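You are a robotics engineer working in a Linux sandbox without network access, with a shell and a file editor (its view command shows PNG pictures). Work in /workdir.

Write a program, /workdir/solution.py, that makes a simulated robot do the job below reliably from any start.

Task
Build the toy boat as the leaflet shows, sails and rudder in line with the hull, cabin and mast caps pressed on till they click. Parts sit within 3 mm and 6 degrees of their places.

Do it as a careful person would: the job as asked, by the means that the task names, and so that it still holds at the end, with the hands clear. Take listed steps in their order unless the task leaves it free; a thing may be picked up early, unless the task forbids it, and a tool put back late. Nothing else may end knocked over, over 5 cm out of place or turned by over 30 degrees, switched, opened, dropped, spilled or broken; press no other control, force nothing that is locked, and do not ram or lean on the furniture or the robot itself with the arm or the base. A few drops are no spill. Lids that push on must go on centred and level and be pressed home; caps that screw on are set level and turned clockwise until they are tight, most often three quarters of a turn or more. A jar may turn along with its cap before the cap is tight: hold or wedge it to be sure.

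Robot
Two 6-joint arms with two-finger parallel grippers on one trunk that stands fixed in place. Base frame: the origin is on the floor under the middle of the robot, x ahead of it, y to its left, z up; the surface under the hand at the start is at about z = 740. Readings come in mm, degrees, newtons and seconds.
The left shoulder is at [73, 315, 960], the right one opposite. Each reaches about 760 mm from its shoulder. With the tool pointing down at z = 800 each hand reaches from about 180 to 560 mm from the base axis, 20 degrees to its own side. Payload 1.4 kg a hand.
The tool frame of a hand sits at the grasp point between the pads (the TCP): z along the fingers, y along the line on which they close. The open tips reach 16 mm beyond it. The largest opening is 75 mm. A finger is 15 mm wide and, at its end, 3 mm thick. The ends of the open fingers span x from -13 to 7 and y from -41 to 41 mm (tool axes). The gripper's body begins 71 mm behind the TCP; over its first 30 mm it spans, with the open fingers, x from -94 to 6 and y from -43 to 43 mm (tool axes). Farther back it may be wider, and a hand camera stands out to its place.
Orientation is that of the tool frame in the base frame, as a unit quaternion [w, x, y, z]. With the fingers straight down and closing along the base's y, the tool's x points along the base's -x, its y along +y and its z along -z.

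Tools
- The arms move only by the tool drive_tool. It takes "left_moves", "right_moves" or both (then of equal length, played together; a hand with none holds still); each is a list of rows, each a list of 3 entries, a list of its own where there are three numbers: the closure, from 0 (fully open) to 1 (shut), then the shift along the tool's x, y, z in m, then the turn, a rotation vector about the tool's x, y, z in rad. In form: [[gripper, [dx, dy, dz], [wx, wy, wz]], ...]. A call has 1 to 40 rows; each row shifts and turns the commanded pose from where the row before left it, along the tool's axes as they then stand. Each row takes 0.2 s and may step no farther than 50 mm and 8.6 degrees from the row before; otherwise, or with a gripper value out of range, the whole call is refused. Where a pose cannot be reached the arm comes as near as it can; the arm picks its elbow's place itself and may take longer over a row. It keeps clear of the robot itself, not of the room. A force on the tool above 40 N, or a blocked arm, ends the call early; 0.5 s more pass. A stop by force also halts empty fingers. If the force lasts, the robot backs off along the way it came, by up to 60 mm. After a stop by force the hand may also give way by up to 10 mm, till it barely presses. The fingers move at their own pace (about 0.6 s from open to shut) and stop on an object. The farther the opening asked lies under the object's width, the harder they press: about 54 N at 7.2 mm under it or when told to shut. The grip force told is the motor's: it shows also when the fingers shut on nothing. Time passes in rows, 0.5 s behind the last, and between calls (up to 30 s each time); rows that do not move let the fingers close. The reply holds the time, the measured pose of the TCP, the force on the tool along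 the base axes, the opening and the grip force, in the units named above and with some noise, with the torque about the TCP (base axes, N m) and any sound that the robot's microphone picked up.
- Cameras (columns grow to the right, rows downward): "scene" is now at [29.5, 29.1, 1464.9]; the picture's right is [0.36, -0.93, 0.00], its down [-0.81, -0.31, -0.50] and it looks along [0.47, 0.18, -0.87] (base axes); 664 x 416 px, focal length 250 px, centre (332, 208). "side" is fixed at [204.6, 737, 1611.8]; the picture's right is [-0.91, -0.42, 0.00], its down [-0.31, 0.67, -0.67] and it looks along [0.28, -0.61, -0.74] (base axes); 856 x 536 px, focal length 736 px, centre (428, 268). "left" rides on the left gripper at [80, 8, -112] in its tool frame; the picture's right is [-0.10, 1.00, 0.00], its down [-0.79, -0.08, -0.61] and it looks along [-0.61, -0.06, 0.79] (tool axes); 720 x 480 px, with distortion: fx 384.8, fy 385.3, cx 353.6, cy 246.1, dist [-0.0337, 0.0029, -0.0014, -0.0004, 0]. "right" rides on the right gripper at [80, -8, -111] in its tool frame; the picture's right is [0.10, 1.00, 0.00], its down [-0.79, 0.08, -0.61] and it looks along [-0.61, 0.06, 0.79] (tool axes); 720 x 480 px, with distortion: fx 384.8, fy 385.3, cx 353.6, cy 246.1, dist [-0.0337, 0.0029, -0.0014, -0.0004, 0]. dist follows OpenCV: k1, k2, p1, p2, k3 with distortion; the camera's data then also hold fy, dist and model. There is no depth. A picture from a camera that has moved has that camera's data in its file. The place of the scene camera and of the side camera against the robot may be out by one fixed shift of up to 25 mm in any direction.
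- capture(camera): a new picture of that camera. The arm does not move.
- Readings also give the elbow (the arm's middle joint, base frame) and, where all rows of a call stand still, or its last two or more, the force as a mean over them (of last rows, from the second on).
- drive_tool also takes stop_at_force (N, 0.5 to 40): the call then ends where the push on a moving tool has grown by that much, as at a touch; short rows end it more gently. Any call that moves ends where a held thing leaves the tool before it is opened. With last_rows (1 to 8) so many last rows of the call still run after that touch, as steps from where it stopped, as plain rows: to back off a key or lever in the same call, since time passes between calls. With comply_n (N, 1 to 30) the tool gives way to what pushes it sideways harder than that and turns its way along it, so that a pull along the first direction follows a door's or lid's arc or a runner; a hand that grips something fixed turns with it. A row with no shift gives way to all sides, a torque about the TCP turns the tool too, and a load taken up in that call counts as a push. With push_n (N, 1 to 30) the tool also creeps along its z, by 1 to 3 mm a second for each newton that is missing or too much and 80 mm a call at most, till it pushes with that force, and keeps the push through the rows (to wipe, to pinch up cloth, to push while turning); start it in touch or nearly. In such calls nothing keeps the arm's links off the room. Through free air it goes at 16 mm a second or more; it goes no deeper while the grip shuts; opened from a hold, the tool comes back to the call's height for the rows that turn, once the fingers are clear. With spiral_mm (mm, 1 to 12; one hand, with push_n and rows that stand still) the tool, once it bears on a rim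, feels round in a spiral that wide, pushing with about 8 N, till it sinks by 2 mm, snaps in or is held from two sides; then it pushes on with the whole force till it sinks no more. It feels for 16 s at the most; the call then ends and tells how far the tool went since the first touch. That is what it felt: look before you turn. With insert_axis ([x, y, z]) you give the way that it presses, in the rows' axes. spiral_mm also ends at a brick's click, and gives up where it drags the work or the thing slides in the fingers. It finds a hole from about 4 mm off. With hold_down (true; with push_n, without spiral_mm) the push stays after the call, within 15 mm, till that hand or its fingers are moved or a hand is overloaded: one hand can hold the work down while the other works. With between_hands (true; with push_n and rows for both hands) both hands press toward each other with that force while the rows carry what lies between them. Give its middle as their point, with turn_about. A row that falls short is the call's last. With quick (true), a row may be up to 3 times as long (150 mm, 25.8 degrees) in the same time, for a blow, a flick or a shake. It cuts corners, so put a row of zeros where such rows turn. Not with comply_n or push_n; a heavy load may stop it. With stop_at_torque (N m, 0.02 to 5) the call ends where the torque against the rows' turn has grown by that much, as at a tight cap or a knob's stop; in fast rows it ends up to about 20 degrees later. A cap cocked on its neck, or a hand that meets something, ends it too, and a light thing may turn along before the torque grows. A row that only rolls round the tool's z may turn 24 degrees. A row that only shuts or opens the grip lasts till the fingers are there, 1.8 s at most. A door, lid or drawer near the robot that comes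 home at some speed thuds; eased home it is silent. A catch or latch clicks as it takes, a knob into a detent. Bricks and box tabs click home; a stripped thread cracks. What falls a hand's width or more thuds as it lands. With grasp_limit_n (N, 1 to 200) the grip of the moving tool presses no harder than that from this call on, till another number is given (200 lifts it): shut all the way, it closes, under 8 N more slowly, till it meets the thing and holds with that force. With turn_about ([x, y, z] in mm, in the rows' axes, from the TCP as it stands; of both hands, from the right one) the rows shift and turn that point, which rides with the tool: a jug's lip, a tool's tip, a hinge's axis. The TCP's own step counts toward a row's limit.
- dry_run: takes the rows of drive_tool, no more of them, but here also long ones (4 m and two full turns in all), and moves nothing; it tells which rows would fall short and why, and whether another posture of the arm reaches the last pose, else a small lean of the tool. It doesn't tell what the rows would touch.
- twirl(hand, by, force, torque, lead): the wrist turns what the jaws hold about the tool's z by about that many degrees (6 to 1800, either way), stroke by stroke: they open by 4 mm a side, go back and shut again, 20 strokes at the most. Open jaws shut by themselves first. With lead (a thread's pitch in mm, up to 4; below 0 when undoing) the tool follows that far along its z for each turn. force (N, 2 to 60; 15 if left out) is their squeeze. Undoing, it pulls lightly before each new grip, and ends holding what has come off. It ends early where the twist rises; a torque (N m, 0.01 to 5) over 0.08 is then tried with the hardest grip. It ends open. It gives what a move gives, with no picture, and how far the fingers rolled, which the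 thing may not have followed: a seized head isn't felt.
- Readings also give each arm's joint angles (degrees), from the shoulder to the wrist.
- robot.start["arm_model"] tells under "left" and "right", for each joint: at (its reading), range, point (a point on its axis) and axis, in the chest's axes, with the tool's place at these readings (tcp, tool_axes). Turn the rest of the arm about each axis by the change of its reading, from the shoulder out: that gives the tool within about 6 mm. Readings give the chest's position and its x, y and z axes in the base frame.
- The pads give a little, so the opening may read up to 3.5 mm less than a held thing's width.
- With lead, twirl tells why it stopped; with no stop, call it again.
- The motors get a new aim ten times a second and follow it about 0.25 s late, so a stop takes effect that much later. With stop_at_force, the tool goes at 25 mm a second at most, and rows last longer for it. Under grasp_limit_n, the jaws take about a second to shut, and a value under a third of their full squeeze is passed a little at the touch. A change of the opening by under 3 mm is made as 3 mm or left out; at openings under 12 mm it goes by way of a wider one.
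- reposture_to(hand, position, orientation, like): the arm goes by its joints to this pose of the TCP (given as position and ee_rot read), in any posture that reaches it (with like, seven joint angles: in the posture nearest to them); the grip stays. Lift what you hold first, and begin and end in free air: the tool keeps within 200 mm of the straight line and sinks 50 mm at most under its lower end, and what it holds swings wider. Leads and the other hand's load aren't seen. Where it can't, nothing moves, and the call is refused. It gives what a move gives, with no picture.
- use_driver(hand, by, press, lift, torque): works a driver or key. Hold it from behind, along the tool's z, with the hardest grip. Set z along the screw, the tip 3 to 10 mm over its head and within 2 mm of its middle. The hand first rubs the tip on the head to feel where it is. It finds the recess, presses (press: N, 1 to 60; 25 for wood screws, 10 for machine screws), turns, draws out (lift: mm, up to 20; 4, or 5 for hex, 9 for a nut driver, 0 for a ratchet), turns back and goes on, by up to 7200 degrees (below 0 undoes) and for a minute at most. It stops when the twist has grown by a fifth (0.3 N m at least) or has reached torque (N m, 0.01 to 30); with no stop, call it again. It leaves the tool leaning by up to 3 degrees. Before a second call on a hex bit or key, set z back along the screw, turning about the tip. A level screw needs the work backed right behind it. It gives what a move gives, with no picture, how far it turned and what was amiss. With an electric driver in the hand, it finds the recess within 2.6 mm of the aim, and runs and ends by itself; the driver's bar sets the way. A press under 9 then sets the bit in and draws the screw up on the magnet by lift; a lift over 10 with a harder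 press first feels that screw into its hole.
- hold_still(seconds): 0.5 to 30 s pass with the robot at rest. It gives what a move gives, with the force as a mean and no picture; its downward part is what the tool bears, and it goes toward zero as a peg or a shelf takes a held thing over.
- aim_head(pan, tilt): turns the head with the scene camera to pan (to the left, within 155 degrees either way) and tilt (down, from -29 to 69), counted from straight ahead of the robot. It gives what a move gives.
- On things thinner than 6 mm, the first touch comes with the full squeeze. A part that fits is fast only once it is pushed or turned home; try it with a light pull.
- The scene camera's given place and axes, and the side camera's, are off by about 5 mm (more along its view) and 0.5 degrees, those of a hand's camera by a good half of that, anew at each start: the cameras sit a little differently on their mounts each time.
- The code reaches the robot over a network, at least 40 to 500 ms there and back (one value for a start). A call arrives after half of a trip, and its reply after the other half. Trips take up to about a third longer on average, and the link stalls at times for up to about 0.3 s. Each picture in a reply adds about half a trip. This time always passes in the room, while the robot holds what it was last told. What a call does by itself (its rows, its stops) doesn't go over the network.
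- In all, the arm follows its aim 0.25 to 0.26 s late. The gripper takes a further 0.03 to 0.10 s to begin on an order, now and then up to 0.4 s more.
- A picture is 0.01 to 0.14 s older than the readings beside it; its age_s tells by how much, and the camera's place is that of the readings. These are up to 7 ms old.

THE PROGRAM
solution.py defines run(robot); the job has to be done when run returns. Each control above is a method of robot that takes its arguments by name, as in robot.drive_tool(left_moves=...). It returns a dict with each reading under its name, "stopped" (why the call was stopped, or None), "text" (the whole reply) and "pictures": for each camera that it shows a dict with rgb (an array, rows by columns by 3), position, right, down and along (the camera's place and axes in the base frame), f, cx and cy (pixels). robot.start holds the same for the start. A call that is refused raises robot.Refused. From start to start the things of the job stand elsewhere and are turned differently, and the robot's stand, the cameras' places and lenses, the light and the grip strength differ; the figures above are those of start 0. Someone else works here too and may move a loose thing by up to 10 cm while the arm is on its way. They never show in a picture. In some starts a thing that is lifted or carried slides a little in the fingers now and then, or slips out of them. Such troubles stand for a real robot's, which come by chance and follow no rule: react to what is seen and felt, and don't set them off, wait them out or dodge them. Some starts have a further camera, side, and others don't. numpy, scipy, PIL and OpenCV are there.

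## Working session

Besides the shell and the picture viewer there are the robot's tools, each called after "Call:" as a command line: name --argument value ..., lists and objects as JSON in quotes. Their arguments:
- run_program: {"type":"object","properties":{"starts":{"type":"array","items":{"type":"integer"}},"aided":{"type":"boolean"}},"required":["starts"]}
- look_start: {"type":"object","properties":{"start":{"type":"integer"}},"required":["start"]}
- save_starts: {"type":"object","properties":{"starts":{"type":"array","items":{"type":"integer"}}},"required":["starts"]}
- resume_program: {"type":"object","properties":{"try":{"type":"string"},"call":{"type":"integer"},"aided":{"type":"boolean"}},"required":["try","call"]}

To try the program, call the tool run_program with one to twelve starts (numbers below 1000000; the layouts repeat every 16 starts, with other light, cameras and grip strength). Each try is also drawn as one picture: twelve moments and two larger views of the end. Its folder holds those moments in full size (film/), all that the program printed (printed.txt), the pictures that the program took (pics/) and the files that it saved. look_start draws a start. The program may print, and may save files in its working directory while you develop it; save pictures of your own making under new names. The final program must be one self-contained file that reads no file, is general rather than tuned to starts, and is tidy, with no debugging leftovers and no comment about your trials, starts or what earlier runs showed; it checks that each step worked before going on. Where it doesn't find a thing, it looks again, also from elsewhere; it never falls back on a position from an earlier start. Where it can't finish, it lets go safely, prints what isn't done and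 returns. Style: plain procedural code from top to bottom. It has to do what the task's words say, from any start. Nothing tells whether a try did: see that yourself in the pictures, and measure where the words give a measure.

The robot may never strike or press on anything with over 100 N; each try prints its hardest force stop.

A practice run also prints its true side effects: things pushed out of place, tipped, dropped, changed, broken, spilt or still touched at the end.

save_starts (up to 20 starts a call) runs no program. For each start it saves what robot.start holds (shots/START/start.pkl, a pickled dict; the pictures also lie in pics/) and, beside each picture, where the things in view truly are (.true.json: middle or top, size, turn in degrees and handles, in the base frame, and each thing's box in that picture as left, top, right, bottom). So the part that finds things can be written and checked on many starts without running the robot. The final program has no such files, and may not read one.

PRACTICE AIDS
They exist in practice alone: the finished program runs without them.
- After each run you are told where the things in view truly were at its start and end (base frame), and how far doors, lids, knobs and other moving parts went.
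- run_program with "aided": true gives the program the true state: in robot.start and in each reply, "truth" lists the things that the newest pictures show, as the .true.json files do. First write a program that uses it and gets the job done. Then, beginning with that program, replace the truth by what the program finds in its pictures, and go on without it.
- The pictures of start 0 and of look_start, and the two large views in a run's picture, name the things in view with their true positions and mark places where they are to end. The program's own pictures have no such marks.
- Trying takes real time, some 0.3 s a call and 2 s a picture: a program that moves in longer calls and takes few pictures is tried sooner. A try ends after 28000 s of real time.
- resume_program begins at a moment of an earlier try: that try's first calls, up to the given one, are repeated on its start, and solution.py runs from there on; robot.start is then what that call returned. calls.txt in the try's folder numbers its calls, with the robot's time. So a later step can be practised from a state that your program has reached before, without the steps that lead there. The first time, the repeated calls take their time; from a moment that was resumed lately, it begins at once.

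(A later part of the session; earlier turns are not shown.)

```bash
cd /workdir && cat src/e_plan.py src/f_look.py
```

```text
# ---------------------------------------------------------------- moving clear of things

PARKED = np.array([-62, 0, 98, 72, 90, 0.0])
ROOMY, ARM_MARGIN = 14.0, 28.0


def skin(shape, spacing):
    """Points on the surface of a shape, about so far apart."""
    points = []
    for s in shape:
        p = grid(*(np.linspace(a, b, 2 + int((b - a) / spacing)) for a, b in zip(s.v.min(0), s.v.max(0))))
        p = p[np.abs((p @ s.normal.T - s.reach).max(1)) < 0.6 * spacing]
        for _ in range(3):
            d = p @ s.normal.T - s.reach
            p = p - s.normal[d.argmax(1)] * d.max(1)[:, None]
        points += [s.v[::1 + len(s.v) // 12], p]
    points = np.vstack(points)
    return points[np.unique(np.round(points / (0.7 * spacing)), axis=0, return_index=True)[1]]


FINGER_SKIN = np.vstack([skin(finger_shape(1, False)[:2], 5), skin(finger_shape(1, False)[2:], 13)])
LIMB_SKINS = [(6, skin(PALM, 20), 6), (6, skin(CAMERA, 14), 5), (3, skin(WRIST, 40), 14), (2, skin(FOREARM, 50), 18)]


def gaps(points, padding, bodies):
    """For each set of points, how far it stays from each of the bodies and, last, from the table."""
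    flat, pad = np.ascontiguousarray(points.reshape(-1, 3).T), np.broadcast_to(padding, points.shape[1])
    table = np.full((len(points), len(bodies) + 1), 99.0)
    table[:, -1] = (points[..., 2] - pad).min(1) - TABLE
    for column, body in zip(table.T, bodies):
        T, margin = world(body), ARM_MARGIN * (body.name in ("finger", "palm", "limb"))
        corners, near = apply(T, np.vstack([s.v for s in body.shape])).T, 55 + margin
        close = np.flatnonzero(((flat > corners.min(1)[:, None] - near) & (flat < corners.max(1)[:, None] + near)).all(0))
        p, gap = T[:3, :3].T @ (flat[:, close] - T[:3, 3:]), np.full(len(close), 99.0 + margin)
        for s in body.shape if len(close) else ():
            rough = np.maximum(s.v.min(0)[:, None] - p, p - s.v.max(0)[:, None]).max(0)
            k = np.flatnonzero(rough < np.minimum(gap, near))
            gap[k] = np.minimum(gap[k], np.maximum(rough[k], (s.normal @ p[:, k] - s.reach[:, None]).max(0)))
        np.minimum.at(column, close // len(pad), gap - margin - pad[close % len(pad)])
    return table


def arm_gaps(arm, q, opening, bodies, load=None):
    """How far an arm, with the points of a load in its hand, stays from the bodies at each of these postures."""
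    poses = chain(arm, q)
    finger = FINGER_SKIN + (0, opening / 2, 0)
    pieces = LIMB_SKINS + [(6, np.vstack([finger, finger * (1, -1, 1)]), 0)] + [(6, load, 0)] * (load is not None)
    return gaps(np.concatenate([apply(poses[:, link], points) for link, points, _ in pieces], 1),
                np.concatenate([np.full(len(points), pad) for _, points, pad in pieces]), bodies)


def load_of(arm):
    return apply(arm.held.T, skin(arm.held.shape, 10)) if arm.held else None


def other(cell, arm):
    return cell.arms[arm is cell.arms[0]]


def obstacles(cell, arm=None):
    """The room and the things in it; for an arm, also the other arm, but not what it holds."""
    bodies = [cell.room] + [t for t in cell.things if t.known and not (arm and arm.tool in lineage(t))]
    return bodies + (other(cell, arm).hand + other(cell, arm).limbs if arm else [])


def ghost(arm, tool):
    """The bodies of an arm as they would stand with the tool at this pose."""
    poses = chain(arm, joints_for(arm, tool))
    shapes = (6, PALM + CAMERA + arm.fingers[0].shape + arm.fingers[1].shape), (3, WRIST), (2, FOREARM), (1, UPPER_ARM)
    return [frame(poses[link], None, shape, "limb") for link, shape in shapes]


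def raised(T, mm):
    return pose(np.multiply.outer(mm, UP)) @ T


def stations(arm, way, pace=1.0):
    """Postures along a way through the given ones, one for each row, starting and ending gently."""
    q = np.vstack([np.linspace(a, b, 8, endpoint=False) for a, b in zip(way[:-1], way[1:])] + [way[-1]])
    tools = chain(arm, q)[:, -1]
    moves = untwist(inv(tools[:-1]) @ tools[1:])
    lengths = np.max([np.linalg.norm(moves[:, :3], axis=1) / 32, np.linalg.norm(moves[:, 3:], axis=1) / 6,
                      np.abs(np.diff(q, axis=0)).max(1) / 7], 0) + 1e-4
    marks, count = np.r_[0, np.cumsum(lengths)], 3 + int(lengths.sum() / pace)
    speed = np.minimum(np.minimum(np.arange(count), np.arange(count)[::-1]) + 1, 3)
    at = np.r_[0, np.cumsum(speed)] / speed.sum() * marks[-1]
    return np.stack([np.interp(at, marks, column) for column in q.T], 1)


def meets_body(cell, arm, q):
    """Whether the robot would stop an arm short of these postures, to keep it off its own body."""
    rows = rows_through(arm, chain(arm, q[np.linspace(0, len(q) - 1, 41).astype(int)], False)[:, -1])
    return "would meet" in cell.robot.dry_run(**{arm.name + "_moves": rows})["text"]


def find_way(cell, arm, goal):
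    """The shortest of a number of ways from the arm's posture to another that keeps clear of all things."""
    load, opening = load_of(arm), max(arm.opening, WIDE * (1 - arm.closure))
    bodies, ends = obstacles(cell, arm), np.array([arm.q, goal])
    end_gaps, tools = arm_gaps(arm, ends, opening, bodies, load), chain(arm, ends)[:, -1]
    heights = tools[:, 2, 3]
    ways = [ends]
    for level in heights.max() + np.array([0, 35, 80, 130, 190]):
        for back in (0, 12):
            vias = np.clip(joints_for(arm, raised(tools, level - heights)) + np.array([0, -back, back, 0, 0, 0]), LOW, HIGH)
            ways += [np.vstack([arm.q, vias[k], goal]) for k in ([0], [1], [0, 1])]
    chance = np.random.default_rng(0)
    for _ in range(60):
        vias = np.clip(ends + chance.normal((0, -15, 0, 5, 0, 0), (15, 12, 18, 20, 15, 20), (2, 6)), LOW, HIGH)
        ways.append(np.vstack([arm.q, vias, goal]))
    ways.sort(key=lambda way: len(stations(arm, way)))
    for ease, way in ((mm * np.eye(len(bodies) + 1)[0], way) for mm in (0, 5) for way in ways):
        q = stations(arm, way, 0.4)
        travelled = np.linalg.norm(chain(arm, q)[:, None, -1, :3, 3] - tools[:, :3, 3], axis=-1)
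        needed = np.minimum((end_gaps - 1.5 + 0.15 * travelled[..., None]).min(1), ROOMY) - ease
        if leeway(q).min() > min(leeway(ends).min(), 0) - 2 and (arm_gaps(arm, q, opening, bodies, load) >= needed).all():
            if not meets_body(cell, arm, q):
                return way
    return None


def follow(cell, arm, q, **options):
    """Drive an arm through postures."""
    reply = drive(cell, {arm: rows_through(arm, chain(arm, q, False)[:, -1])}, **options)
    if arm.held and arm.opening < arm.way.width - 4.5:
        thing, arm.held = arm.held, None
        lose(thing)
        raise Trouble(f"the {thing.name} slipped from the fingers")
    return reply


def travel(cell, arm, goal):
    """Take an arm to a posture, round whatever is in the way."""
    for _ in range(3):
        if np.abs(goal - arm.q).max() < 2.5:
            return
        way = find_way(cell, arm, goal)
        if way is None:
            break
        reply = follow(cell, arm, stations(arm, way))
        note("travel", arm, goal, way, reply)
    if np.abs(goal - arm.q).max() > 8:
        raise Trouble(f"the {arm.name} arm has no free way")


def slide(cell, arm, goal, pace=20.0, **options):
    """Move the tool straight toward a pose. Returns the robot's reply."""
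    now = world(arm.tool)
    move = untwist(inv(now) @ goal)
    count = 1 + int(max(np.linalg.norm(move[:3]) / pace, np.linalg.norm(move[3:]) / 4))
    return follow(cell, arm, joints_for(arm, now @ twist(np.linspace(0, move, count + 1))), **options)


def reach(cell, arm, goal, within=2.5, tries=3):
    """Move the tool straight to a pose and make up for what it falls short."""
    for _ in range(tries):
        if apart(world(arm.tool), goal) > within:
            slide(cell, arm, goal)


def back_off(cell):
    """Draw the hands straight up till they and what they hold are clear of all things."""
    for arm in cell.arms:
        tools = raised(world(arm.tool), np.arange(0, 160, 10))
        q = joints_for(arm, tools)
        gap = arm_gaps(arm, q, arm.opening, obstacles(cell, arm), load_of(arm)).min(1)
        enough = np.r_[(gap[:-1] > ROOMY) | (leeway(q[1:]) < -3), True].argmax()
        if enough:
            slide(cell, arm, tools[enough], pace=8)


def set_opening(cell, arm, opening, **options):
    arm.closure = float(np.clip(1 - opening / WIDE, 0, 1))
    return drive(cell, {arm: still(arm, 1)}, **options)


def vantages(cell, arm, spot, distances=(260, 320, 390), lowest=0.0, heading=None, across=None, pitch=35, avoid=()):
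    """Postures, the best first, from which an arm's camera sees a spot: on a heading, or across another."""
    options = grid(range(-180, 180, 15), range(-10, 66, 15), distances)
    T = aimed(np.zeros(3), options[:, 0], options[:, 1])
    T[:, :3, 3] = spot - apply(T, arm.mount[None, :3, 3])[:, 0] - options[:, 2:] * (T[:, :3, :3] @ (-0.4, 0, 0.917))
    q = joints_for(arm, T)
    cost = ((options[:, 1] - pitch) / 35) ** 2 + options[:, 2] / 200 + 2 / np.maximum(leeway(q), 1)
    if heading is not None:
        cost += (wrap(options[:, 0] - heading) / 40) ** 2
    if across is not None:
        cost += 4 * np.cos(np.radians(options[:, 0] - across)) ** 2
    order = [i for i in np.argsort(cost) if leeway(q[i]) > 0 and T[i, 2, 3] > lowest][:200]
    bodies = obstacles(cell, arm)
    for i in order:
        if arm_gaps(arm, q[i:i + 1], WIDE, bodies + list(avoid)).min() > 26:
            eye = frame(T[i] @ arm.mount)
            p = apply(inv(eye.T), spot + grid([-7, 7], [-7, 7], [-4, 12]))
            if (cast(Bag(eye=eye), bodies, p[:, :2] / p[:, 2:])[0] > p[:, 2] - 35).mean() > 0.8:
                yield q[i]


def go_look(cell, arm, spot, **wishes):
    """Take an arm to where its camera sees a spot. Returns whether there is such a place."""
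    arm.closure *= bool(arm.held)
    for q, _ in zip(vantages(cell, arm, spot, **wishes), range(4)):
        if find_way(cell, arm, q) is not None:
            travel(cell, arm, q)
            return True
    return False
# ---------------------------------------------------------------- looking

TABLE_AREA = np.array([[225.0, -680.0], [715.0, 700.0]])


def make_view(picture, eye, camera):
    """A picture with its camera's data, its colours scaled so that the table is a plain grey of 1."""
    view = Bag(rgb=picture["rgb"].astype(np.float32), fx=picture["f"], fy=picture.get("fy", picture["f"]),
               cx=picture["cx"], cy=picture["cy"], dist=np.array(picture.get("dist", [0] * 5), float), eye=eye, maps={})
    pixels = project(view, grid(range(260, 720, 15), range(-560, 600, 15), [TABLE]))
    colours = sample(view.rgb, pixels)[inside(view, pixels)]
    grey = colours[(colours.min(1) > 0.75 * colours.max(1)) & (colours.min(1) > 65)]
    if len(grey) > 30:
        camera.balance = np.median(grey, 0)
    view.rgb /= camera.balance
    return view


def snap(cell, arm):
    picture = cell.robot.capture(camera=arm.name)["pictures"][arm.name]
    set_reading(arm, arm.skew @ camera_pose(picture) @ inv(arm.mount))
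    return make_view(picture, arm.eye, arm)


def snap_scene(cell):
    picture = cell.robot.capture(camera="scene")["pictures"]["scene"]
    cell.head.eye.T = camera_pose(picture)
    return make_view(picture, loosen(cell.head.eye, 3, 0.4), cell.head)


def family(cell, thing):
    """A thing and all that sits on it."""
    return [t for t in cell.things if thing in lineage(t)]


def unsettle(cell, base, mm):
    """A thing on the table may have shifted by about so much, and the rigging on it may have swayed."""
    stir(base, (mm, mm, 0), (0, 0, mm / 2))
    for part in family(cell, base):
        if part.home is not None and part.parent:
            stir(part, 0, (0, 0, mm / 2) if part.period else (mm / 6, mm / 6, 0))


def in_sight(cell, view):
    """All that may show in a picture."""
    bodies = [t for t in cell.things if t.known]
    for arm in cell.arms:
        bodies += arm.hand + arm.limbs * (view.eye is not arm.eye)
    return bodies


def reaches_for(view, bodies):
    """How far to search for edges, round by round, given how well the bodies' places are known."""
    pixels = max(np.linalg.norm(doubt(body, view.eye) * np.r_[1, 1, 1, np.full(3, size_of(body) / 70)]) * view.fx
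                 / np.linalg.norm(world(body)[:3, 3] - world(view.eye)[:3, 3]) for body in bodies)
    return [reach for reach in (20, 14, 10) if reach < 2.2 * pixels] + [6, 4, 2]


def size_of(body):
    return max(np.linalg.norm(s.v, axis=1).max() for s in body.shape)


def upright(T):
    return T[2, 2] > 0.9


def on_table(thing, T, mm, degrees):
    """Note that a thing rests about here on the table."""
    thing.parent, thing.T, thing.known = None, T, True
    lying = 1 - upright(T)
    loosen(thing, (mm, mm, 0.2 + lying), (0.1 + 2 * lying, 0.1 + 2 * lying, degrees), pose(middle(thing), T[:3, :3].T))


def middle(thing):
    corners = np.vstack([s.v for s in thing.shape])
    return (corners.min(0) + corners.max(0)) / 2


def resting(thing, turn):
    """The pose, over the point of the table under its middle, of a thing that rests there turned in this way."""
    T = pose(R=rot(turn)) @ pose(-middle(thing) * np.any(turn))
    return pose(-apply(T, np.vstack([s.v for s in thing.shape]))[:, 2].min() * UP) @ T


def sweep(cell, view, thing, area, rest):
    """Poses within an area of the table at which a thing, resting in this way, matches the colours."""
    bodies, was = family(cell, thing), (thing.parent, thing.T)
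    thing.parent, thing.T = None, rest
    corners = np.vstack([apply(world(b), s.v) for b in bodies for s in b.shape])
    level, radius = TABLE + min(0.7 * corners[:, 2].max(), 40), np.linalg.norm(corners, axis=1).max()
    step = np.clip(radius / 14, 2.0, 6.0)
    pad = int(1.5 * radius / step) + 4
    xs, ys = (np.arange(area[0, i] - pad * step, area[1, i] + pad * step, step) for i in (0, 1))
    cells = grid(xs, ys, [level])
    pixels, p = project(view, cells), apply(inv(world(view.eye)), cells)
    rays, seen = p[:, :2] / np.maximum(p[:, 2:], 1), inside(view, pixels) & (p[:, 2] > 20)
    hidden = cast(view, [b for b in in_sight(cell, view) if b not in bodies and b.name != "limb"], rays[seen])[0]
    seen[seen] = hidden > p[seen, 2] - 12
    paints = {PAINT[s.paint] for b in bodies for s in b.shape} - {PAINT["dark"]}
    maps = {k: (sample(likeness(view, k), pixels) * seen).reshape(len(xs), -1) for k in paints}
    rays, seen, found = rays.reshape(len(xs), -1, 2), seen.reshape(len(xs), -1), []
    tiles = [np.array_split(np.arange(pad, len(a) - pad), 1 + int((len(a) - 2 * pad) * step / 260)) for a in (xs, ys)]
    yaws = range(0, max(thing.period, 1) if abs(rest[2, 2]) > 0.9 else 360, 10 if radius > 60 else 15)
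    for rows, columns in ((r, c) for r in tiles[0] for c in tiles[1]):
        window = np.s_[rows[0] - pad:rows[-1] + pad + 1, columns[0] - pad:columns[-1] + pad + 1]
        if not any(m[window].max() > 0.4 for m in maps.values()):
            continue
        i, j = rows[len(rows) // 2], columns[len(columns) // 2]
        for yaw in yaws:
            thing.T = placed(xs[i], ys[j], TABLE, yaw) @ rest
            paint = cast(view, bodies, rays[i - pad:i + pad + 1, j - pad:j + pad + 1].reshape(-1, 2))[1].reshape(2 * pad + 1, -1)
            score = 0
            for k in paints:
                mask = (paint == k).astype(np.uint8)
                ring = cv2.dilate(mask, np.ones((7, 7), np.uint8)) * (paint == 0)
                if mask.any():
                    kernel = (mask - ring * min(mask.sum() / max(ring.sum(), 1), 2.0)) / (paint > 0).sum()
                    score = score + cv2.matchTemplate(maps[k][window], kernel.astype(np.float32), cv2.TM_CCORR)
            if np.ndim(score):
                peaks = (score == cv2.dilate(score, np.ones((7, 7), np.uint8))) & (score > 0.15)
                found += [(score[a, b], placed(xs[rows[a]], ys[columns[b]], TABLE, yaw) @ rest) for a, b in np.argwhere(peaks)]
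    thing.parent, thing.T = was
    best = []
    for score, T in sorted(found, key=lambda entry: -entry[0]):
        if len(best) < 4 and score > 0.6 * (best[0][0] if best else 0) and all(apart(T, other) > 50 for _, other in best):
            best.append((score, T))
    return best


def seek(cell, view, thing, area=TABLE_AREA, rests=(pose(),)):
    """Search a picture for a thing that rests on the table in one of these ways. Returns whether it was found."""
    bodies, memory, best = family(cell, thing), remember(), None
    for body in bodies:
        body.known = True
    shown = in_sight(cell, view)
    for score, T in [entry for rest in rests for entry in sweep(cell, view, thing, area, rest)]:
        on_table(thing, T, 40, 8)
        large = size_of(thing) * view.fx > 25 * np.linalg.norm((T - world(view.eye))[:3, 3])
        lines = fit([(view, bodies, shown)], (10, 6, 4, 3, 2) if large else (5, 3, 2, 2))
        good, share = support(lines, bodies)
        note("seek", thing, score, good, share, view, lines)
        alone = all(np.linalg.norm(world(t)[:3, 3] - thing.T[:3, 3]) > 15 for t in cell.things if t.known and t not in bodies)
        merit = share + score + 0.15 * upright(T)
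        if alone and good >= 12 and max(share, support(lines, [thing])[1] - 0.1) > 0.72 and merit > (best[0] if best else 0):
            best = merit, remember()
        recall(memory)
    if best:
        recall(best[1])
    for body in bodies:
        body.known = best is not None
    return best is not None


def match(cell, views, things):
    """Fit these things, with all that sits on them, in all the pictures at once."""
    bodies = [body for thing in things for body in family(cell, thing) if body.known]
    lines = fit([(view, bodies, in_sight(cell, view)) for view in views],
                max((reaches_for(view, bodies) for view in views), key=len))
    note("look", views, lines, bodies)
    return lines


def belied(lines, thing):
    """Whether the pictures show that a thing is not where it is thought to be."""
    good, share = support(lines, [thing])
    expected = sum(o.weight.sum() for o in lines if o.body is thing)
    return expected >= 12 and share < (0.5 if thing.parent else 0.66)


def belied_once(lines, thing):
    """Whether any one of the pictures shows so."""
    return any(belied([o], thing) for o in lines)


def regain(cell, views, thing):
    """Find how a thing has slid and swung between the fingers."""
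    slides = grid(span(15, 3), [0], span(24, 3), [0], span(60, 4), [0])
    moves, score = thing.pivot @ twist(slides) @ inv(thing.pivot), -0.003 * np.linalg.norm(slides, axis=1)
    for view in views:
        T = inv(world(view.eye)) @ world(thing)
        score = score + rate(view, [thing], in_sight(cell, view), T @ moves @ inv(T), 2.0)
    tool_axes = thing.T @ thing.pivot
    thing.T = thing.T @ moves[score.argmax()]
    loosen(thing, (3, 0.5, 3), (1.5, 4, 1.5), inv(thing.T) @ tool_axes)


def study(cell, views, things):
    """Fit things on the table or in a hand, and find anew those that have moved. Returns the outlines."""
    memory = remember()
    lines = match(cell, views, things)
    amiss = [thing for thing in things if (belied_once if thing.parent else belied)(lines, thing)]
    swayed = [mast for mast in cell.masts if mast.parent is cell.hull and belied_once(lines, family(cell, mast)[-1])]
    if not amiss + swayed:
        return lines
    recall(memory)
    for mast in swayed:
        mast.T = placed(*mast.T[:3, 3], yaw_of(mast.T))
        loosen(mast, 0.3, (2.2, 2.2, 0))
    for thing in amiss:
        was = thing.T
        if thing.parent:
            regain(cell, views, thing)
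            continue
        if not any(seek(cell, view, thing, was[:2, 3] + [[-130], [130]], thing.rests) for view in views):
            raise Trouble(f"the {thing.name} is not where it was")
        turn = yaw_of(inv(was) @ thing.T)
        if upright(was) and upright(thing.T):
            thing.T = thing.T @ spun(wrap(turn, thing.period or 0.01) - turn)
        if apart(thing.T, was) > 16:
            raise Trouble(f"the {thing.name} has been moved")
    return match(cell, views, things)


def look(cell, arms, things):
    return study(cell, [snap(cell, arm) for arm in arms], things)


def seen_on(cell, arms, thing, base, poses):
    """Whether these arms' cameras show a thing at one of these poses on another thing. If so, it is noted there."""
    views, memory, was = [snap(cell, arm) for arm in arms], remember(), (thing.parent, thing.known)
    thing.parent, thing.known, scores = base, True, []
    for thing.T in poses:
        scores.append(sum(rate(view, [thing], in_sight(cell, view), pose()[None])[0] for view in views))
    thing.T, play = poses[np.argmax(scores)], 0.4 if base.parent else 1.2
    loosen(thing, (play, play, 1.5), (play, play, 4 * bool(thing.period)), pose(middle(thing) * UP * bool(base.parent)))
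    good, share = support(study(cell, views, [root_of(base)]), [thing])
    note("seen on", thing.name, base.name, good, "%.2f" % share)
    if good >= 12 and share > 0.6:
        return True
    recall(memory)
    thing.parent, thing.known = was
    return False


def look_round(cell, spot):
    """Take one arm after the other to places from which it sees a spot, and name it there."""
    for swing in (0, 50, -50):
        for arm in sorted(cell.arms, key=lambda a: np.linalg.norm(spot - a.stand[:3, 3])):
            travel(cell, other(cell, arm), PARKED)
            if go_look(cell, arm, spot, heading=bearing(arm, spot) + swing):
                yield arm
                break


def seen_in_rack(cell, mast):
    """Whether a mast is seen in its hole in the block, where a jolt may have left it leaning and riding high."""
    leans, mouth = grid([0], [0], range(0, 24, 4), span(27, 1.5), span(27, 1.5), [0]), pose((0, 0, 26))
    moves, score, arms = mouth @ pose(R=rot(leans[:, 3:])) @ pose(leans[:, :3]) @ inv(mouth), 0, []
    for arm in look_round(cell, apply(world(cell.block) @ mast.home, (0, 0, 100))):
        view, arms, straight = snap(cell, arm), [arm], frame(mast.home, cell.block, mast.shape)
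        unsettle(cell, cell.block, 3)
        study(cell, [view], [cell.block])
        T = inv(world(view.eye)) @ world(straight)
        score = score + rate(view, [straight], in_sight(cell, view) + [straight], T @ moves @ inv(T))
    note("leans", leans[np.argmax(score)], np.max(score))
    return arms and seen_on(cell, arms, mast, cell.block, [mast.home @ moves[score.argmax()]])


def lose(thing):
    """Note that a thing is no longer where it was thought to be."""
    thing.parent, thing.T, thing.known = None, world(thing), False


def sight_landmarks(cell, arm, marks):
    """Learn the camera's mount from the open fingers, and the arm's errors from known things. Returns the view."""
    view = snap(cell, arm)
    shown = in_sight(cell, view)
    lines = fit([(view, arm.fingers, shown)], (20, 14, 10, 6, 4, 2) if doubt(arm.eye, arm.tool).max() > 1 else (4, 2))
    note("look", [view], lines, arm.fingers)
    memory = remember()
    for degrees in (min(12.0, 1 + 3 * doubt(arm.eye)[3:].max()), 12.0):
        turn_roughly(view, marks, shown, degrees)
        lines = fit([(view, marks, shown)], (20, 14, 10, 6, 4, 2))
        note("look", [view], lines, marks)
        good, share = support(lines, marks)
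        if good > 80 and share > 0.6:
            return view
        recall(memory)
    return None


def survey(cell):
    """Find all things of the job, and learn by them how far the arms' readings are out."""
    left, right = cell.arms
    for arm in cell.arms:
        arm.closure = 0.0
        travel(cell, arm, PARKED)
    for pan, tilt in ((10, 56), (28, 52), (-15, 58), (5, 46)):
        cell.robot.aim_head(pan=pan, tilt=tilt)
        view = snap_scene(cell)
        if all([thing.known or seek(cell, view, thing) for thing in (cell.block, cell.hull)]):
            break
    else:
        raise Trouble("the hull or the rigging block is not to be seen")
    marks = [cell.hull] + family(cell, cell.block)
    loose = [cell.cabin, cell.ring, cell.ballast] + cell.caps
    for arm, spots in ((left, [cell.block, cell.hull, cell.hull]), (right, [cell.hull] * 3)):
        for thing, swing, pitch in zip(spots, (0, 45, -45), (20, 5, 25)):
            spot = world(thing)[:3, 3] + 40 * UP
            go_look(cell, arm, spot, distances=(330, 400, 470, 560), lowest=985, heading=bearing(arm, spot) + swing, pitch=pitch)
            view = sight_landmarks(cell, arm, marks)
            for part in loose if view else ():
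                if not part.known:
                    seek(cell, view, part)
        travel(cell, arm, PARKED)


def bearing(arm, spot):
    return np.degrees(np.arctan2(*(spot - arm.stand[:3, 3])[1::-1]))


def confirmed(cell, thing, swing):
    """Whether a thing that was found from afar is also seen from close by."""
    spot = apply(world(thing), middle(thing))
    for arm in sorted(cell.arms, key=lambda a: np.linalg.norm(spot - a.stand[:3, 3])):
        travel(cell, other(cell, arm), PARKED)
        if go_look(cell, arm, spot, distances=size_of(thing) + np.array([180, 230, 300]), heading=bearing(arm, spot) + swing):
            return seek(cell, snap(cell, arm), thing, spot[:2] + [[-90], [90]], thing.rests)
    return True


def search(cell, thing):
    """Look for a thing where it was last, then over the whole table."""
    spots = [(560, -330), (340, -330), (600, -50), (360, -20), (600, 200), (340, 200), (520, 500)]
    spots = [thing.T[:2, 3]] * bool(thing.T[2, 3]) + sorted(spots, key=lambda p: np.linalg.norm(p - thing.T[:2, 3]))
    for spot, swing in zip(spots, (25, -25, 0, 50, -50, 25, -25, 0)):
        spot = np.r_[spot, TABLE + 30]
        for arm in sorted(cell.arms, key=lambda a: np.linalg.norm(spot - a.stand[:3, 3])):
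            travel(cell, other(cell, arm), PARKED)
            if go_look(cell, arm, spot, distances=(330, 400, 470, 560), lowest=985, heading=bearing(arm, spot), pitch=0):
                if seek(cell, snap(cell, arm), thing, rests=thing.rests) and confirmed(cell, thing, swing):
                    return
    raise Trouble(f"the {thing.name} is not to be seen")
```

```bash
cd /workdir && cat src/g_hand.py
```

```text
# ---------------------------------------------------------------- picking and placing

NIP = pose((0, 0, -12))
AROUND = np.arange(-180, 180, 15)
PITCHES, STEEP_PITCHES = (-10, 0, 10, 20, 28, 36, 42, 47, 52, 60), np.array([42, 47, 52, 60, 75, 90, 128, 135])
HOVER = 22.0


def hold(nip, width, headings=(0,), swings=AROUND, rolls=(0,), spare=9.0, squeeze=200, cost=0.0):
    """A way to hold a thing: the fingertips close on the point nip, on one of the headings in the thing's axes.

    The hand may come turned by one of the swings and rolls; the thing then turns to fit the fingers.
    """
    return Bag(nip=np.array(nip, float), width=width, headings=headings, skews=grid(swings, rolls), spare=spare,
               squeeze=squeeze, cost=cost)


def strain(arm, tools, lift, opening, bodies):
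    """How awkward it is to take the tool straight down to each of these poses; infinite where it can't be done."""
    q = joints_for(arm, raised(tools.reshape(-1, 1, 4, 4), np.array([0, 0.4, 1]) * lift))
    room = leeway(q).min(1)
    cost = np.where(room > 0, 6 / (np.abs(room) + 3), np.inf)
    able = np.flatnonzero(room > 0)
    for k in np.array_split(able, 1 + len(able) // 60) if len(able) and bodies else ():
        gap = arm_gaps(arm, q[k].reshape(-1, 6), opening, bodies).reshape(len(k), 3, -1).min(1)
        cost[k] += np.where(gap.min(1) > 0.8, (15 / (gap[:, :-1] ** 2 + 1)).sum(1), np.inf)
    return cost.reshape(tools.shape[:-2])


def takes(cell, arm, thing, way):
    """The grips of a way to hold a thing; for each, the best pose to pick it with and what that costs."""
    if any(a.held for a in cell.arms):
        grip = inv(thing.T)[None]
        return grip, world(thing) @ grip, np.array([0 if arm.held is thing and arm.way is way else np.inf])
    options = grid(way.headings, PITCHES if upright(world(thing)) else np.r_[STEEP_PITCHES, -STEEP_PITCHES])
    grips = aimed(way.nip, options[:, 0], options[:, 1]) @ NIP
    skews = spun(way.skews[:, 0]) @ pose(way.nip, rot(way.skews[:, 1:] * (1, 0, 0))) @ pose(-way.nip)
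    tools = world(thing) @ skews @ grips[:, None]
    cost = strain(arm, tools, thing.lift, min(way.width + 2 * way.spare, WIDE), obstacles(cell))
    cost += (way.skews[:, 0] / 35) ** 2 * bool(thing.period) + (tools[..., 2, 1] / 0.15) ** 2
    foot = apply(inv(grips @ arm.mount), [(0, 0, -thing.lead - 4)])
    cost += way.cost + ((options[:, 1:] - 20) / 30) ** 2 + 2.5 * (np.abs(foot[..., 1]) > 0.6 * foot[..., 2])
    best = cost.argmin(1), np.arange(len(cost))
    return grips, tools[best[::-1]], cost[best[::-1]]


def plan_move(cell, thing, seats, costs, lift, in_turn=False, watched=0.0):
    """The best arm and grip to take a thing to one of the seats, each with its cost; None if there is none.

    With in_turn, each seat is reached by way of those before it. watched is the cost of having the two hands'
    cameras look at the seat along the same line.
    """
    best, bodies = None, [b for b in obstacles(cell) if b not in family(cell, thing)]
    for arm, way in ((a, w) for a in cell.arms for w in thing.holds):
        grips, tools, taking = takes(cell, arm, thing, way)
        able = np.flatnonzero(np.isfinite(taking))
        if len(able):
            ends = seats @ grips[able, None]
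            leaving = strain(arm, ends, lift, min(way.width + 12, WIDE), bodies)
            total = taking[able, None] + costs + (np.maximum.accumulate(leaving, 1) if in_turn else leaving)
            total += watched * (1 - (ends[..., :2, 1] @ unit((seats[0] - other(cell, arm).stand)[:2, 3])) ** 2)
            i, j = np.unravel_index(total.argmin(), total.shape)
            if total[i, j] < (best.cost if best else np.inf):
                best = Bag(arm=arm, way=way, grip=grips[able[i]], tool=inv(world(thing)) @ tools[able[i]],
                           seat=seats[j], cost=total[i, j])
    return best


def plan_step(cell, step):
    """The best way to take a step's part to its seat, turned as little as may be."""
    turns, period = np.array(step.turns, float), step.part.period
    costs = (wrap(turns, period) / 25) ** 2 if period else 0 * turns
    return plan_move(cell, step.part, world(step.seat) @ spun(turns), costs, step.mouth + step.guide + HOVER - 6,
                     watched=4.0 if step.mast else 1.0)


def grasp(cell, thing, plan):
    """Bring the fingers round a thing, by sight, and close them."""
    arm, way, base = plan.arm, plan.way, root_of(thing)
    travel(cell, other(cell, arm), PARKED)
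    arm.closure = 1 - min(way.width + 2 * way.spare, WIDE) / WIDE
    travel(cell, arm, joints_for(arm, raised(world(thing) @ plan.tool, thing.lift)))
    if thing.parent:
        stir(thing, 0.3, (0.5, 0.5, 4 * (thing.period == 360)))
    elif thing is not cell.hull:  # an arm that reaches far out sags, so the table's level is less sure against it
        stir(thing, 5 * (1 - world(arm.tool)[2, 2] ** 2) * UP, 0)
    for mm in (4, 1):
        unsettle(cell, base, mm)
        lines = look(cell, [arm], [base])
        for part in [thing] + [mast for mast in cell.masts if mast.parent is base is cell.block]:
            if part.parent and mm > 1 and belied(lines, part) and (part is thing or support(lines, [part])[1] < 0.2):
                lose(part)
                raise Trouble(f"the {part.name} is not where it was")
        reach(cell, arm, raised(world(thing) @ plan.tool, 22))
    slide(cell, arm, raised(world(thing) @ plan.tool, 7))
    slide(cell, arm, world(thing) @ plan.tool, pace=4)
    note("at grip", thing.name, untwist(inv(world(thing) @ plan.tool) @ world(arm.tool)))
    if apart(world(arm.tool), world(thing) @ plan.tool) > 7:
        raise Trouble(f"the fingers are blocked at the {thing.name}")
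    set_opening(cell, arm, 0, grasp_limit_n=way.squeeze)
    note("gripped", arm.opening, way.width)
    if not way.width - 4 < arm.opening < way.width + 2.5:
        set_opening(cell, arm, way.width + 2 * way.spare)
        reach(cell, arm, raised(world(arm.tool), thing.lift), 5)
        if not thing.parent or thing.parent is cell.block:
            lose(thing)
        raise Trouble(f"the fingers missed the {thing.name}")
    nip = apply(inv(world(arm.tool)) @ world(thing), way.nip) * (1, 0, 1)
    thing.parent, thing.T = arm.tool, inv(plan.grip)
    thing.T[:3, 3] += nip - apply(thing.T, way.nip)
    loosen(thing, (1.5, 0.7, 1.5), (1.5 + 20 * abs(world(arm.tool)[2, 1]), 2, 3), inv(thing.T) @ inv(NIP))
    arm.held, arm.way = thing, way


def look_at_load(cell, arms, things=(), mm=3.0):
    """Look at what the first of the arms holds, which may have slid in its fingers, and at these further things."""
    thing = arms[0].held
    stir(thing, mm * np.array([1, 0.1, 1]), mm * np.array([0.2, 1.4, 0.2]))
    look(cell, arms, [thing, *things])
    note("in hand", thing, arms[0], mm)


def pick(cell, thing, plan):
    """Take a thing and lift it clear, unless the hand holds it already."""
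    arm = plan.arm
    if not arm.held:
        way_out = world(thing)[:3, 2] if thing.parent else UP
        grasp(cell, thing, plan)
        top = pose(thing.lift * way_out) @ world(arm.tool)
        slide(cell, arm, top, pace=8)
        reach(cell, arm, top, 5)
        if plan.way.squeeze < 200:
            set_opening(cell, arm, 0, grasp_limit_n=200)
    look_at_load(cell, [arm])


def let_go(cell, arm, parent, clear):
    """Open the fingers and draw the hand straight up. The thing that it held now sits on the parent."""
    thing, arm.held = arm.held, None
    thing.parent, thing.T = parent, (inv(world(parent)) if parent else pose()) @ world(thing)
    set_opening(cell, arm, arm.way.width + 12)
    reach(cell, arm, raised(world(arm.tool), clear), 5)


def check_reach(cell, thing, plan):
    """Without a plan, a thing that is not in a hand has to be looked at anew."""
    if plan is None:
        if not any(arm.held is thing for arm in cell.arms):
            lose(thing)
        raise Trouble(f"the {thing.name} is out of reach")


def shift(cell, thing, plan):
    """Take a thing to another place on the table."""
    check_reach(cell, thing, plan)
    arm = plan.arm
    pick(cell, thing, plan)
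    travel(cell, arm, np.clip(joints_for(arm, raised(plan.seat, thing.lift) @ inv(thing.T)), LOW, HIGH))
    look_at_load(cell, [arm])
    reach(cell, arm, raised(plan.seat, 10) @ inv(thing.T))
    slide(cell, arm, raised(plan.seat, -5) @ inv(thing.T), pace=4)
    note("down", world(thing)[:3, 3], tilt_of(world(thing)))
    let_go(cell, arm, None, 45)
    on_table(thing, pose(np.r_[thing.T[:2, 3], plan.seat[2, 3]], plan.seat[:3, :3]), 3, 3)
    look(cell, [arm], [thing])


def misfit(thing, seat):
    """How far a thing's leading end lies beside the axis of its seat, how high the thing is over it, and its turn."""
    T = inv(world(seat)) @ world(thing)
    return Bag(aside=apply(T, (0, 0, -thing.lead))[:2], height=T[2, 3], tilt=tilt_of(T),
               turn=wrap(yaw_of(T), thing.period) if thing.period else 0.0)


def over(thing, seat, height):
    """The pose of the tool at which the thing in its fingers is so high over a seat."""
    return raised(world(seat), height) @ inv(thing.T)


def entrance(step, seat):
    """A seat, shifted under the tip of its mast if it has one, for a mast leans a little in its socket."""
    tip = apply(inv(world(seat)) @ world(step.mast), (0, 0, 150)) if step.mast else np.zeros(3)
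    return frame(pose(tip * (1, 1, 0)), seat)


def watch(cell, arm, seat, step, line):
    """Bring the other arm to where it sees the mouth of a seat across a line. Returns the arms that look."""
    helper, mouth = other(cell, arm), apply(world(seat), (0, 0, step.mouth - step.part.lead + 8))
    avoid = ghost(arm, over(step.part, seat, 0)) + ghost(arm, over(step.part, seat, step.clear))
    return [arm] + [helper] * go_look(cell, helper, mouth, across=np.degrees(np.arctan2(line[1], line[0])), avoid=avoid)


def swoop(cell, arm, origin, seat, start, end, pace, force):
    """Come straight down over a seat. With an origin, the hand first goes from there to the start.

    Returns the posture last aimed at, and whether the hand was held back.
    """
    heights = np.linspace(start, end, 2 + int((start - end) / pace))
    q = joints_for(arm, over(arm.held, seat, heights))
    if origin is not None:
        follow(cell, arm, np.linspace(origin, q[0], 4))
    stopped = follow(cell, arm, q, stop_at_force=force)["stopped"]
    height = misfit(arm.held, seat).height
    return q[np.abs(heights - height).argmin() if stopped else -1], bool(stopped) or height > end + 3


def lower(cell, arm, seat, step):
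    """Take the part in a hand down into its seat by sight. Returns the arms that look on.

    Each correction is followed by a run-up, so that the joints' friction acts alike. A hand that bears on the rim
    is bent aside, so it is corrected from where it was aimed rather than from where it is.
    """
    thing, base, target = step.part, root_of(seat), step.mast or seat
    arms = watch(cell, arm, seat, step, (world(seat) - world(arm.eye))[:2, 3])
    unsettle(cell, base, 3)
    if step.mast:
        stir(step.mast, 0.1, (1.5, 1.5, 0))
    look_at_load(cell, arms, [base])
    aim, stuck, misses, waited = arm.q, False, 0, 0
    for force in np.linspace(12, 24, 30):
        off = misfit(thing, entrance(step, seat))
        variances, lines = np.linalg.eigh(spread(thing, target)[:2, :2])
        line, sight = world(thing)[:2, :2] @ lines[:, 1], unit((world(seat) - world(arms[-1].eye))[:2, 3])
        if step.mouth - 2.5 < off.height < step.mouth + 8 + step.guide and not stuck and variances[1] > 0.5 and abs(line @ sight) > 0.7:
            arms = watch(cell, arm, seat, step, line)
            look(cell, arms, [thing, base])
        if not stuck:
            at_rest = entrance(step, seat)
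        mouth = frame(pose(rot(137.5 * misses * UP)[0] * 0.2 * (misses % 7)), at_rest)
        off, was_stuck = misfit(thing, entrance(step, seat) if stuck else mouth), stuck
        note("off", off.aside, off.height - step.mouth, off.tilt, off.turn, stuck, doubt(thing, target)[:3])
        if off.tilt > 12 and not stuck:
            raise Trouble(f"the {thing.name} has swung in the fingers")
        error = max(np.linalg.norm(off.aside), off.tilt / 2.5, abs(off.turn) / 2.5)
        entered = off.height < step.mouth - (2.5 if np.linalg.norm(off.aside) < 2 else 6)
        if entered and off.height < (0.56 * step.mouth if step.click else 2.5):
            return arms
        if entered:
            aim, stuck = swoop(cell, arm, arm.q, seat, off.height + 6 * stuck, max(off.height - 45, -2), 3.5, force)
        elif not stuck and off.height < step.mouth + 8 and error < min(0.7 + 0.12 * waited, 1.3):
            aim, stuck = swoop(cell, arm, None, mouth, off.height, step.mouth - 5.5, 1.5, force)
            misses, waited = misses + stuck, 0
        else:
            hover = step.mouth + 4 + step.guide * (stuck or error > 2 or off.height > step.mouth + 20)
            origin = aim + (arm.q - aim) * (0 if stuck else 0.7 if error < 1.5 else 1)
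            aim, stuck = swoop(cell, arm, origin, mouth, hover + 10, hover, 2.0, force)
            waited += 1
        stuck = stuck and misfit(thing, seat).height < step.mouth + step.guide + 2
        if step.mast:
            stir(step.mast, 0.1, np.array([1, 1, 0]) * (1.5 if stuck or was_stuck else 0.35))
        unsettle(cell, base, 0.4)
        look_at_load(cell, arms, [base], 1.0 if stuck else 0.3)
    step.jammed = True
    raise Trouble(f"the {thing.name} does not go in")


def press_home(cell, arm, step):
    """Press the part in a hand onto its seat; one that clicks, harder and harder till it does. Then ease off.

    Each joint is aimed ahead by what it will give way, and the hand is steered back over the seat with each stroke.
    """
    thing, tool, first = arm.held, world(arm.tool), arm.q
    start, aim, give = world(thing)[:3, 3], first, softness(arm, world(thing)[:3, 3])

    def stroke(goal):
        reply = follow(cell, arm, np.vstack([np.linspace(aim, goal, 2 + int(np.abs(goal - aim).max() / 3)), goal]))
        note("pressed", goal - first, world(thing)[:3, 3] - start, rotvec(inv(tool) @ world(arm.tool)), misfit(thing, step.seat).height, arm.force, reply["stopped"])
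        return goal, reply["stopped"]

    for _ in range(35):
        swerve = joints_for(arm, pose(np.r_[0.3 * arm.force[:2], world(thing)[2, 3] - start[2]]) @ tool) - arm.q
        aim, stopped = stroke(np.clip(aim + 2.5 * give + 0.7 * swerve, LOW - 4, HIGH + 4))
        height = misfit(thing, step.seat).height
        astray = height < -22 or arm.force[2] > 7 and height > step.mouth / 2
        if stopped or astray or (thing.fast or arm.force[2] > 34 if step.click else arm.force[2] > 8):
            break
    for _ in range(8):
        if arm.force[2] > 3:
            aim, _ = stroke(aim + (first - aim) * min(0.4, 8 / arm.force[2]))
    if astray and not thing.fast:
        raise Trouble(f"the {thing.name} is not in line with its seat")


def insert(cell, step, plan):
    """Take a part to its seat and put it in. Returns the arms whose cameras see it there."""
    check_reach(cell, step.part, plan)
    arm, thing, base = plan.arm, step.part, root_of(step.seat)
    note("plan", thing.name, plan.arm.name, plan.cost, rotvec(plan.grip @ pose(R=DOWN)), yaw_of(plan.seat), plan.way.nip)
    seat = frame(inv(world(base)) @ plan.seat, base)
    pick(cell, thing, plan)
    seat.T = inv(world(base)) @ (plan_step(cell, step) or Bag(seat=world(seat))).seat
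    travel(cell, other(cell, arm), PARKED)
    travel(cell, arm, np.clip(joints_for(arm, over(thing, seat, step.mouth + step.guide + HOVER)), LOW, HIGH))
    thing.fast = False
    arms = lower(cell, arm, seat, step)
    if step.click and not thing.fast:
        press_home(cell, arm, step)
    let_go(cell, arm, base, step.clear)
    return arms


def adjust(cell, step, off):
    """Take hold of a part in its seat once more, turn it in line with the hull and press it down."""
    thing, base = step.part, root_of(step.seat)
    turns = np.linspace(off.turn, 0, 2 + int(abs(off.turn) / 15)) if thing.period == 360 else np.array([off.turn])
    seats = world(thing) @ spun(turns - off.turn)
    plan = plan_move(cell, thing, seats, np.abs(turns) / 2, step.clear, in_turn=True)
    check_reach(cell, thing, plan)
    arm, goal = plan.arm, frame(inv(world(base)) @ plan.seat, base)
    note("adjust", thing.name, arm.name, plan.cost, off.turn, yaw_of(inv(world(step.seat)) @ plan.seat))
    grasp(cell, thing, plan)
    thing.fast = False
    for _ in range(4 * (thing.period == 360)):
        unsettle(cell, base, 1)
        look_at_load(cell, [arm], [base], 1.0)
        turn, axis = misfit(thing, goal).turn, pose(world(thing)[:3, 3])
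        note("turn", turn)
        if abs(turn) < 1.2:
            break
        arc = axis @ spun(np.linspace(0, -turn, 3 + int(abs(turn) / 3))) @ inv(axis)
        follow(cell, arm, joints_for(arm, arc @ world(arm.tool)))
    if off.height > 1.5 or step.click:
        press_home(cell, arm, step)
    let_go(cell, arm, base, step.clear)
    return [arm]
```

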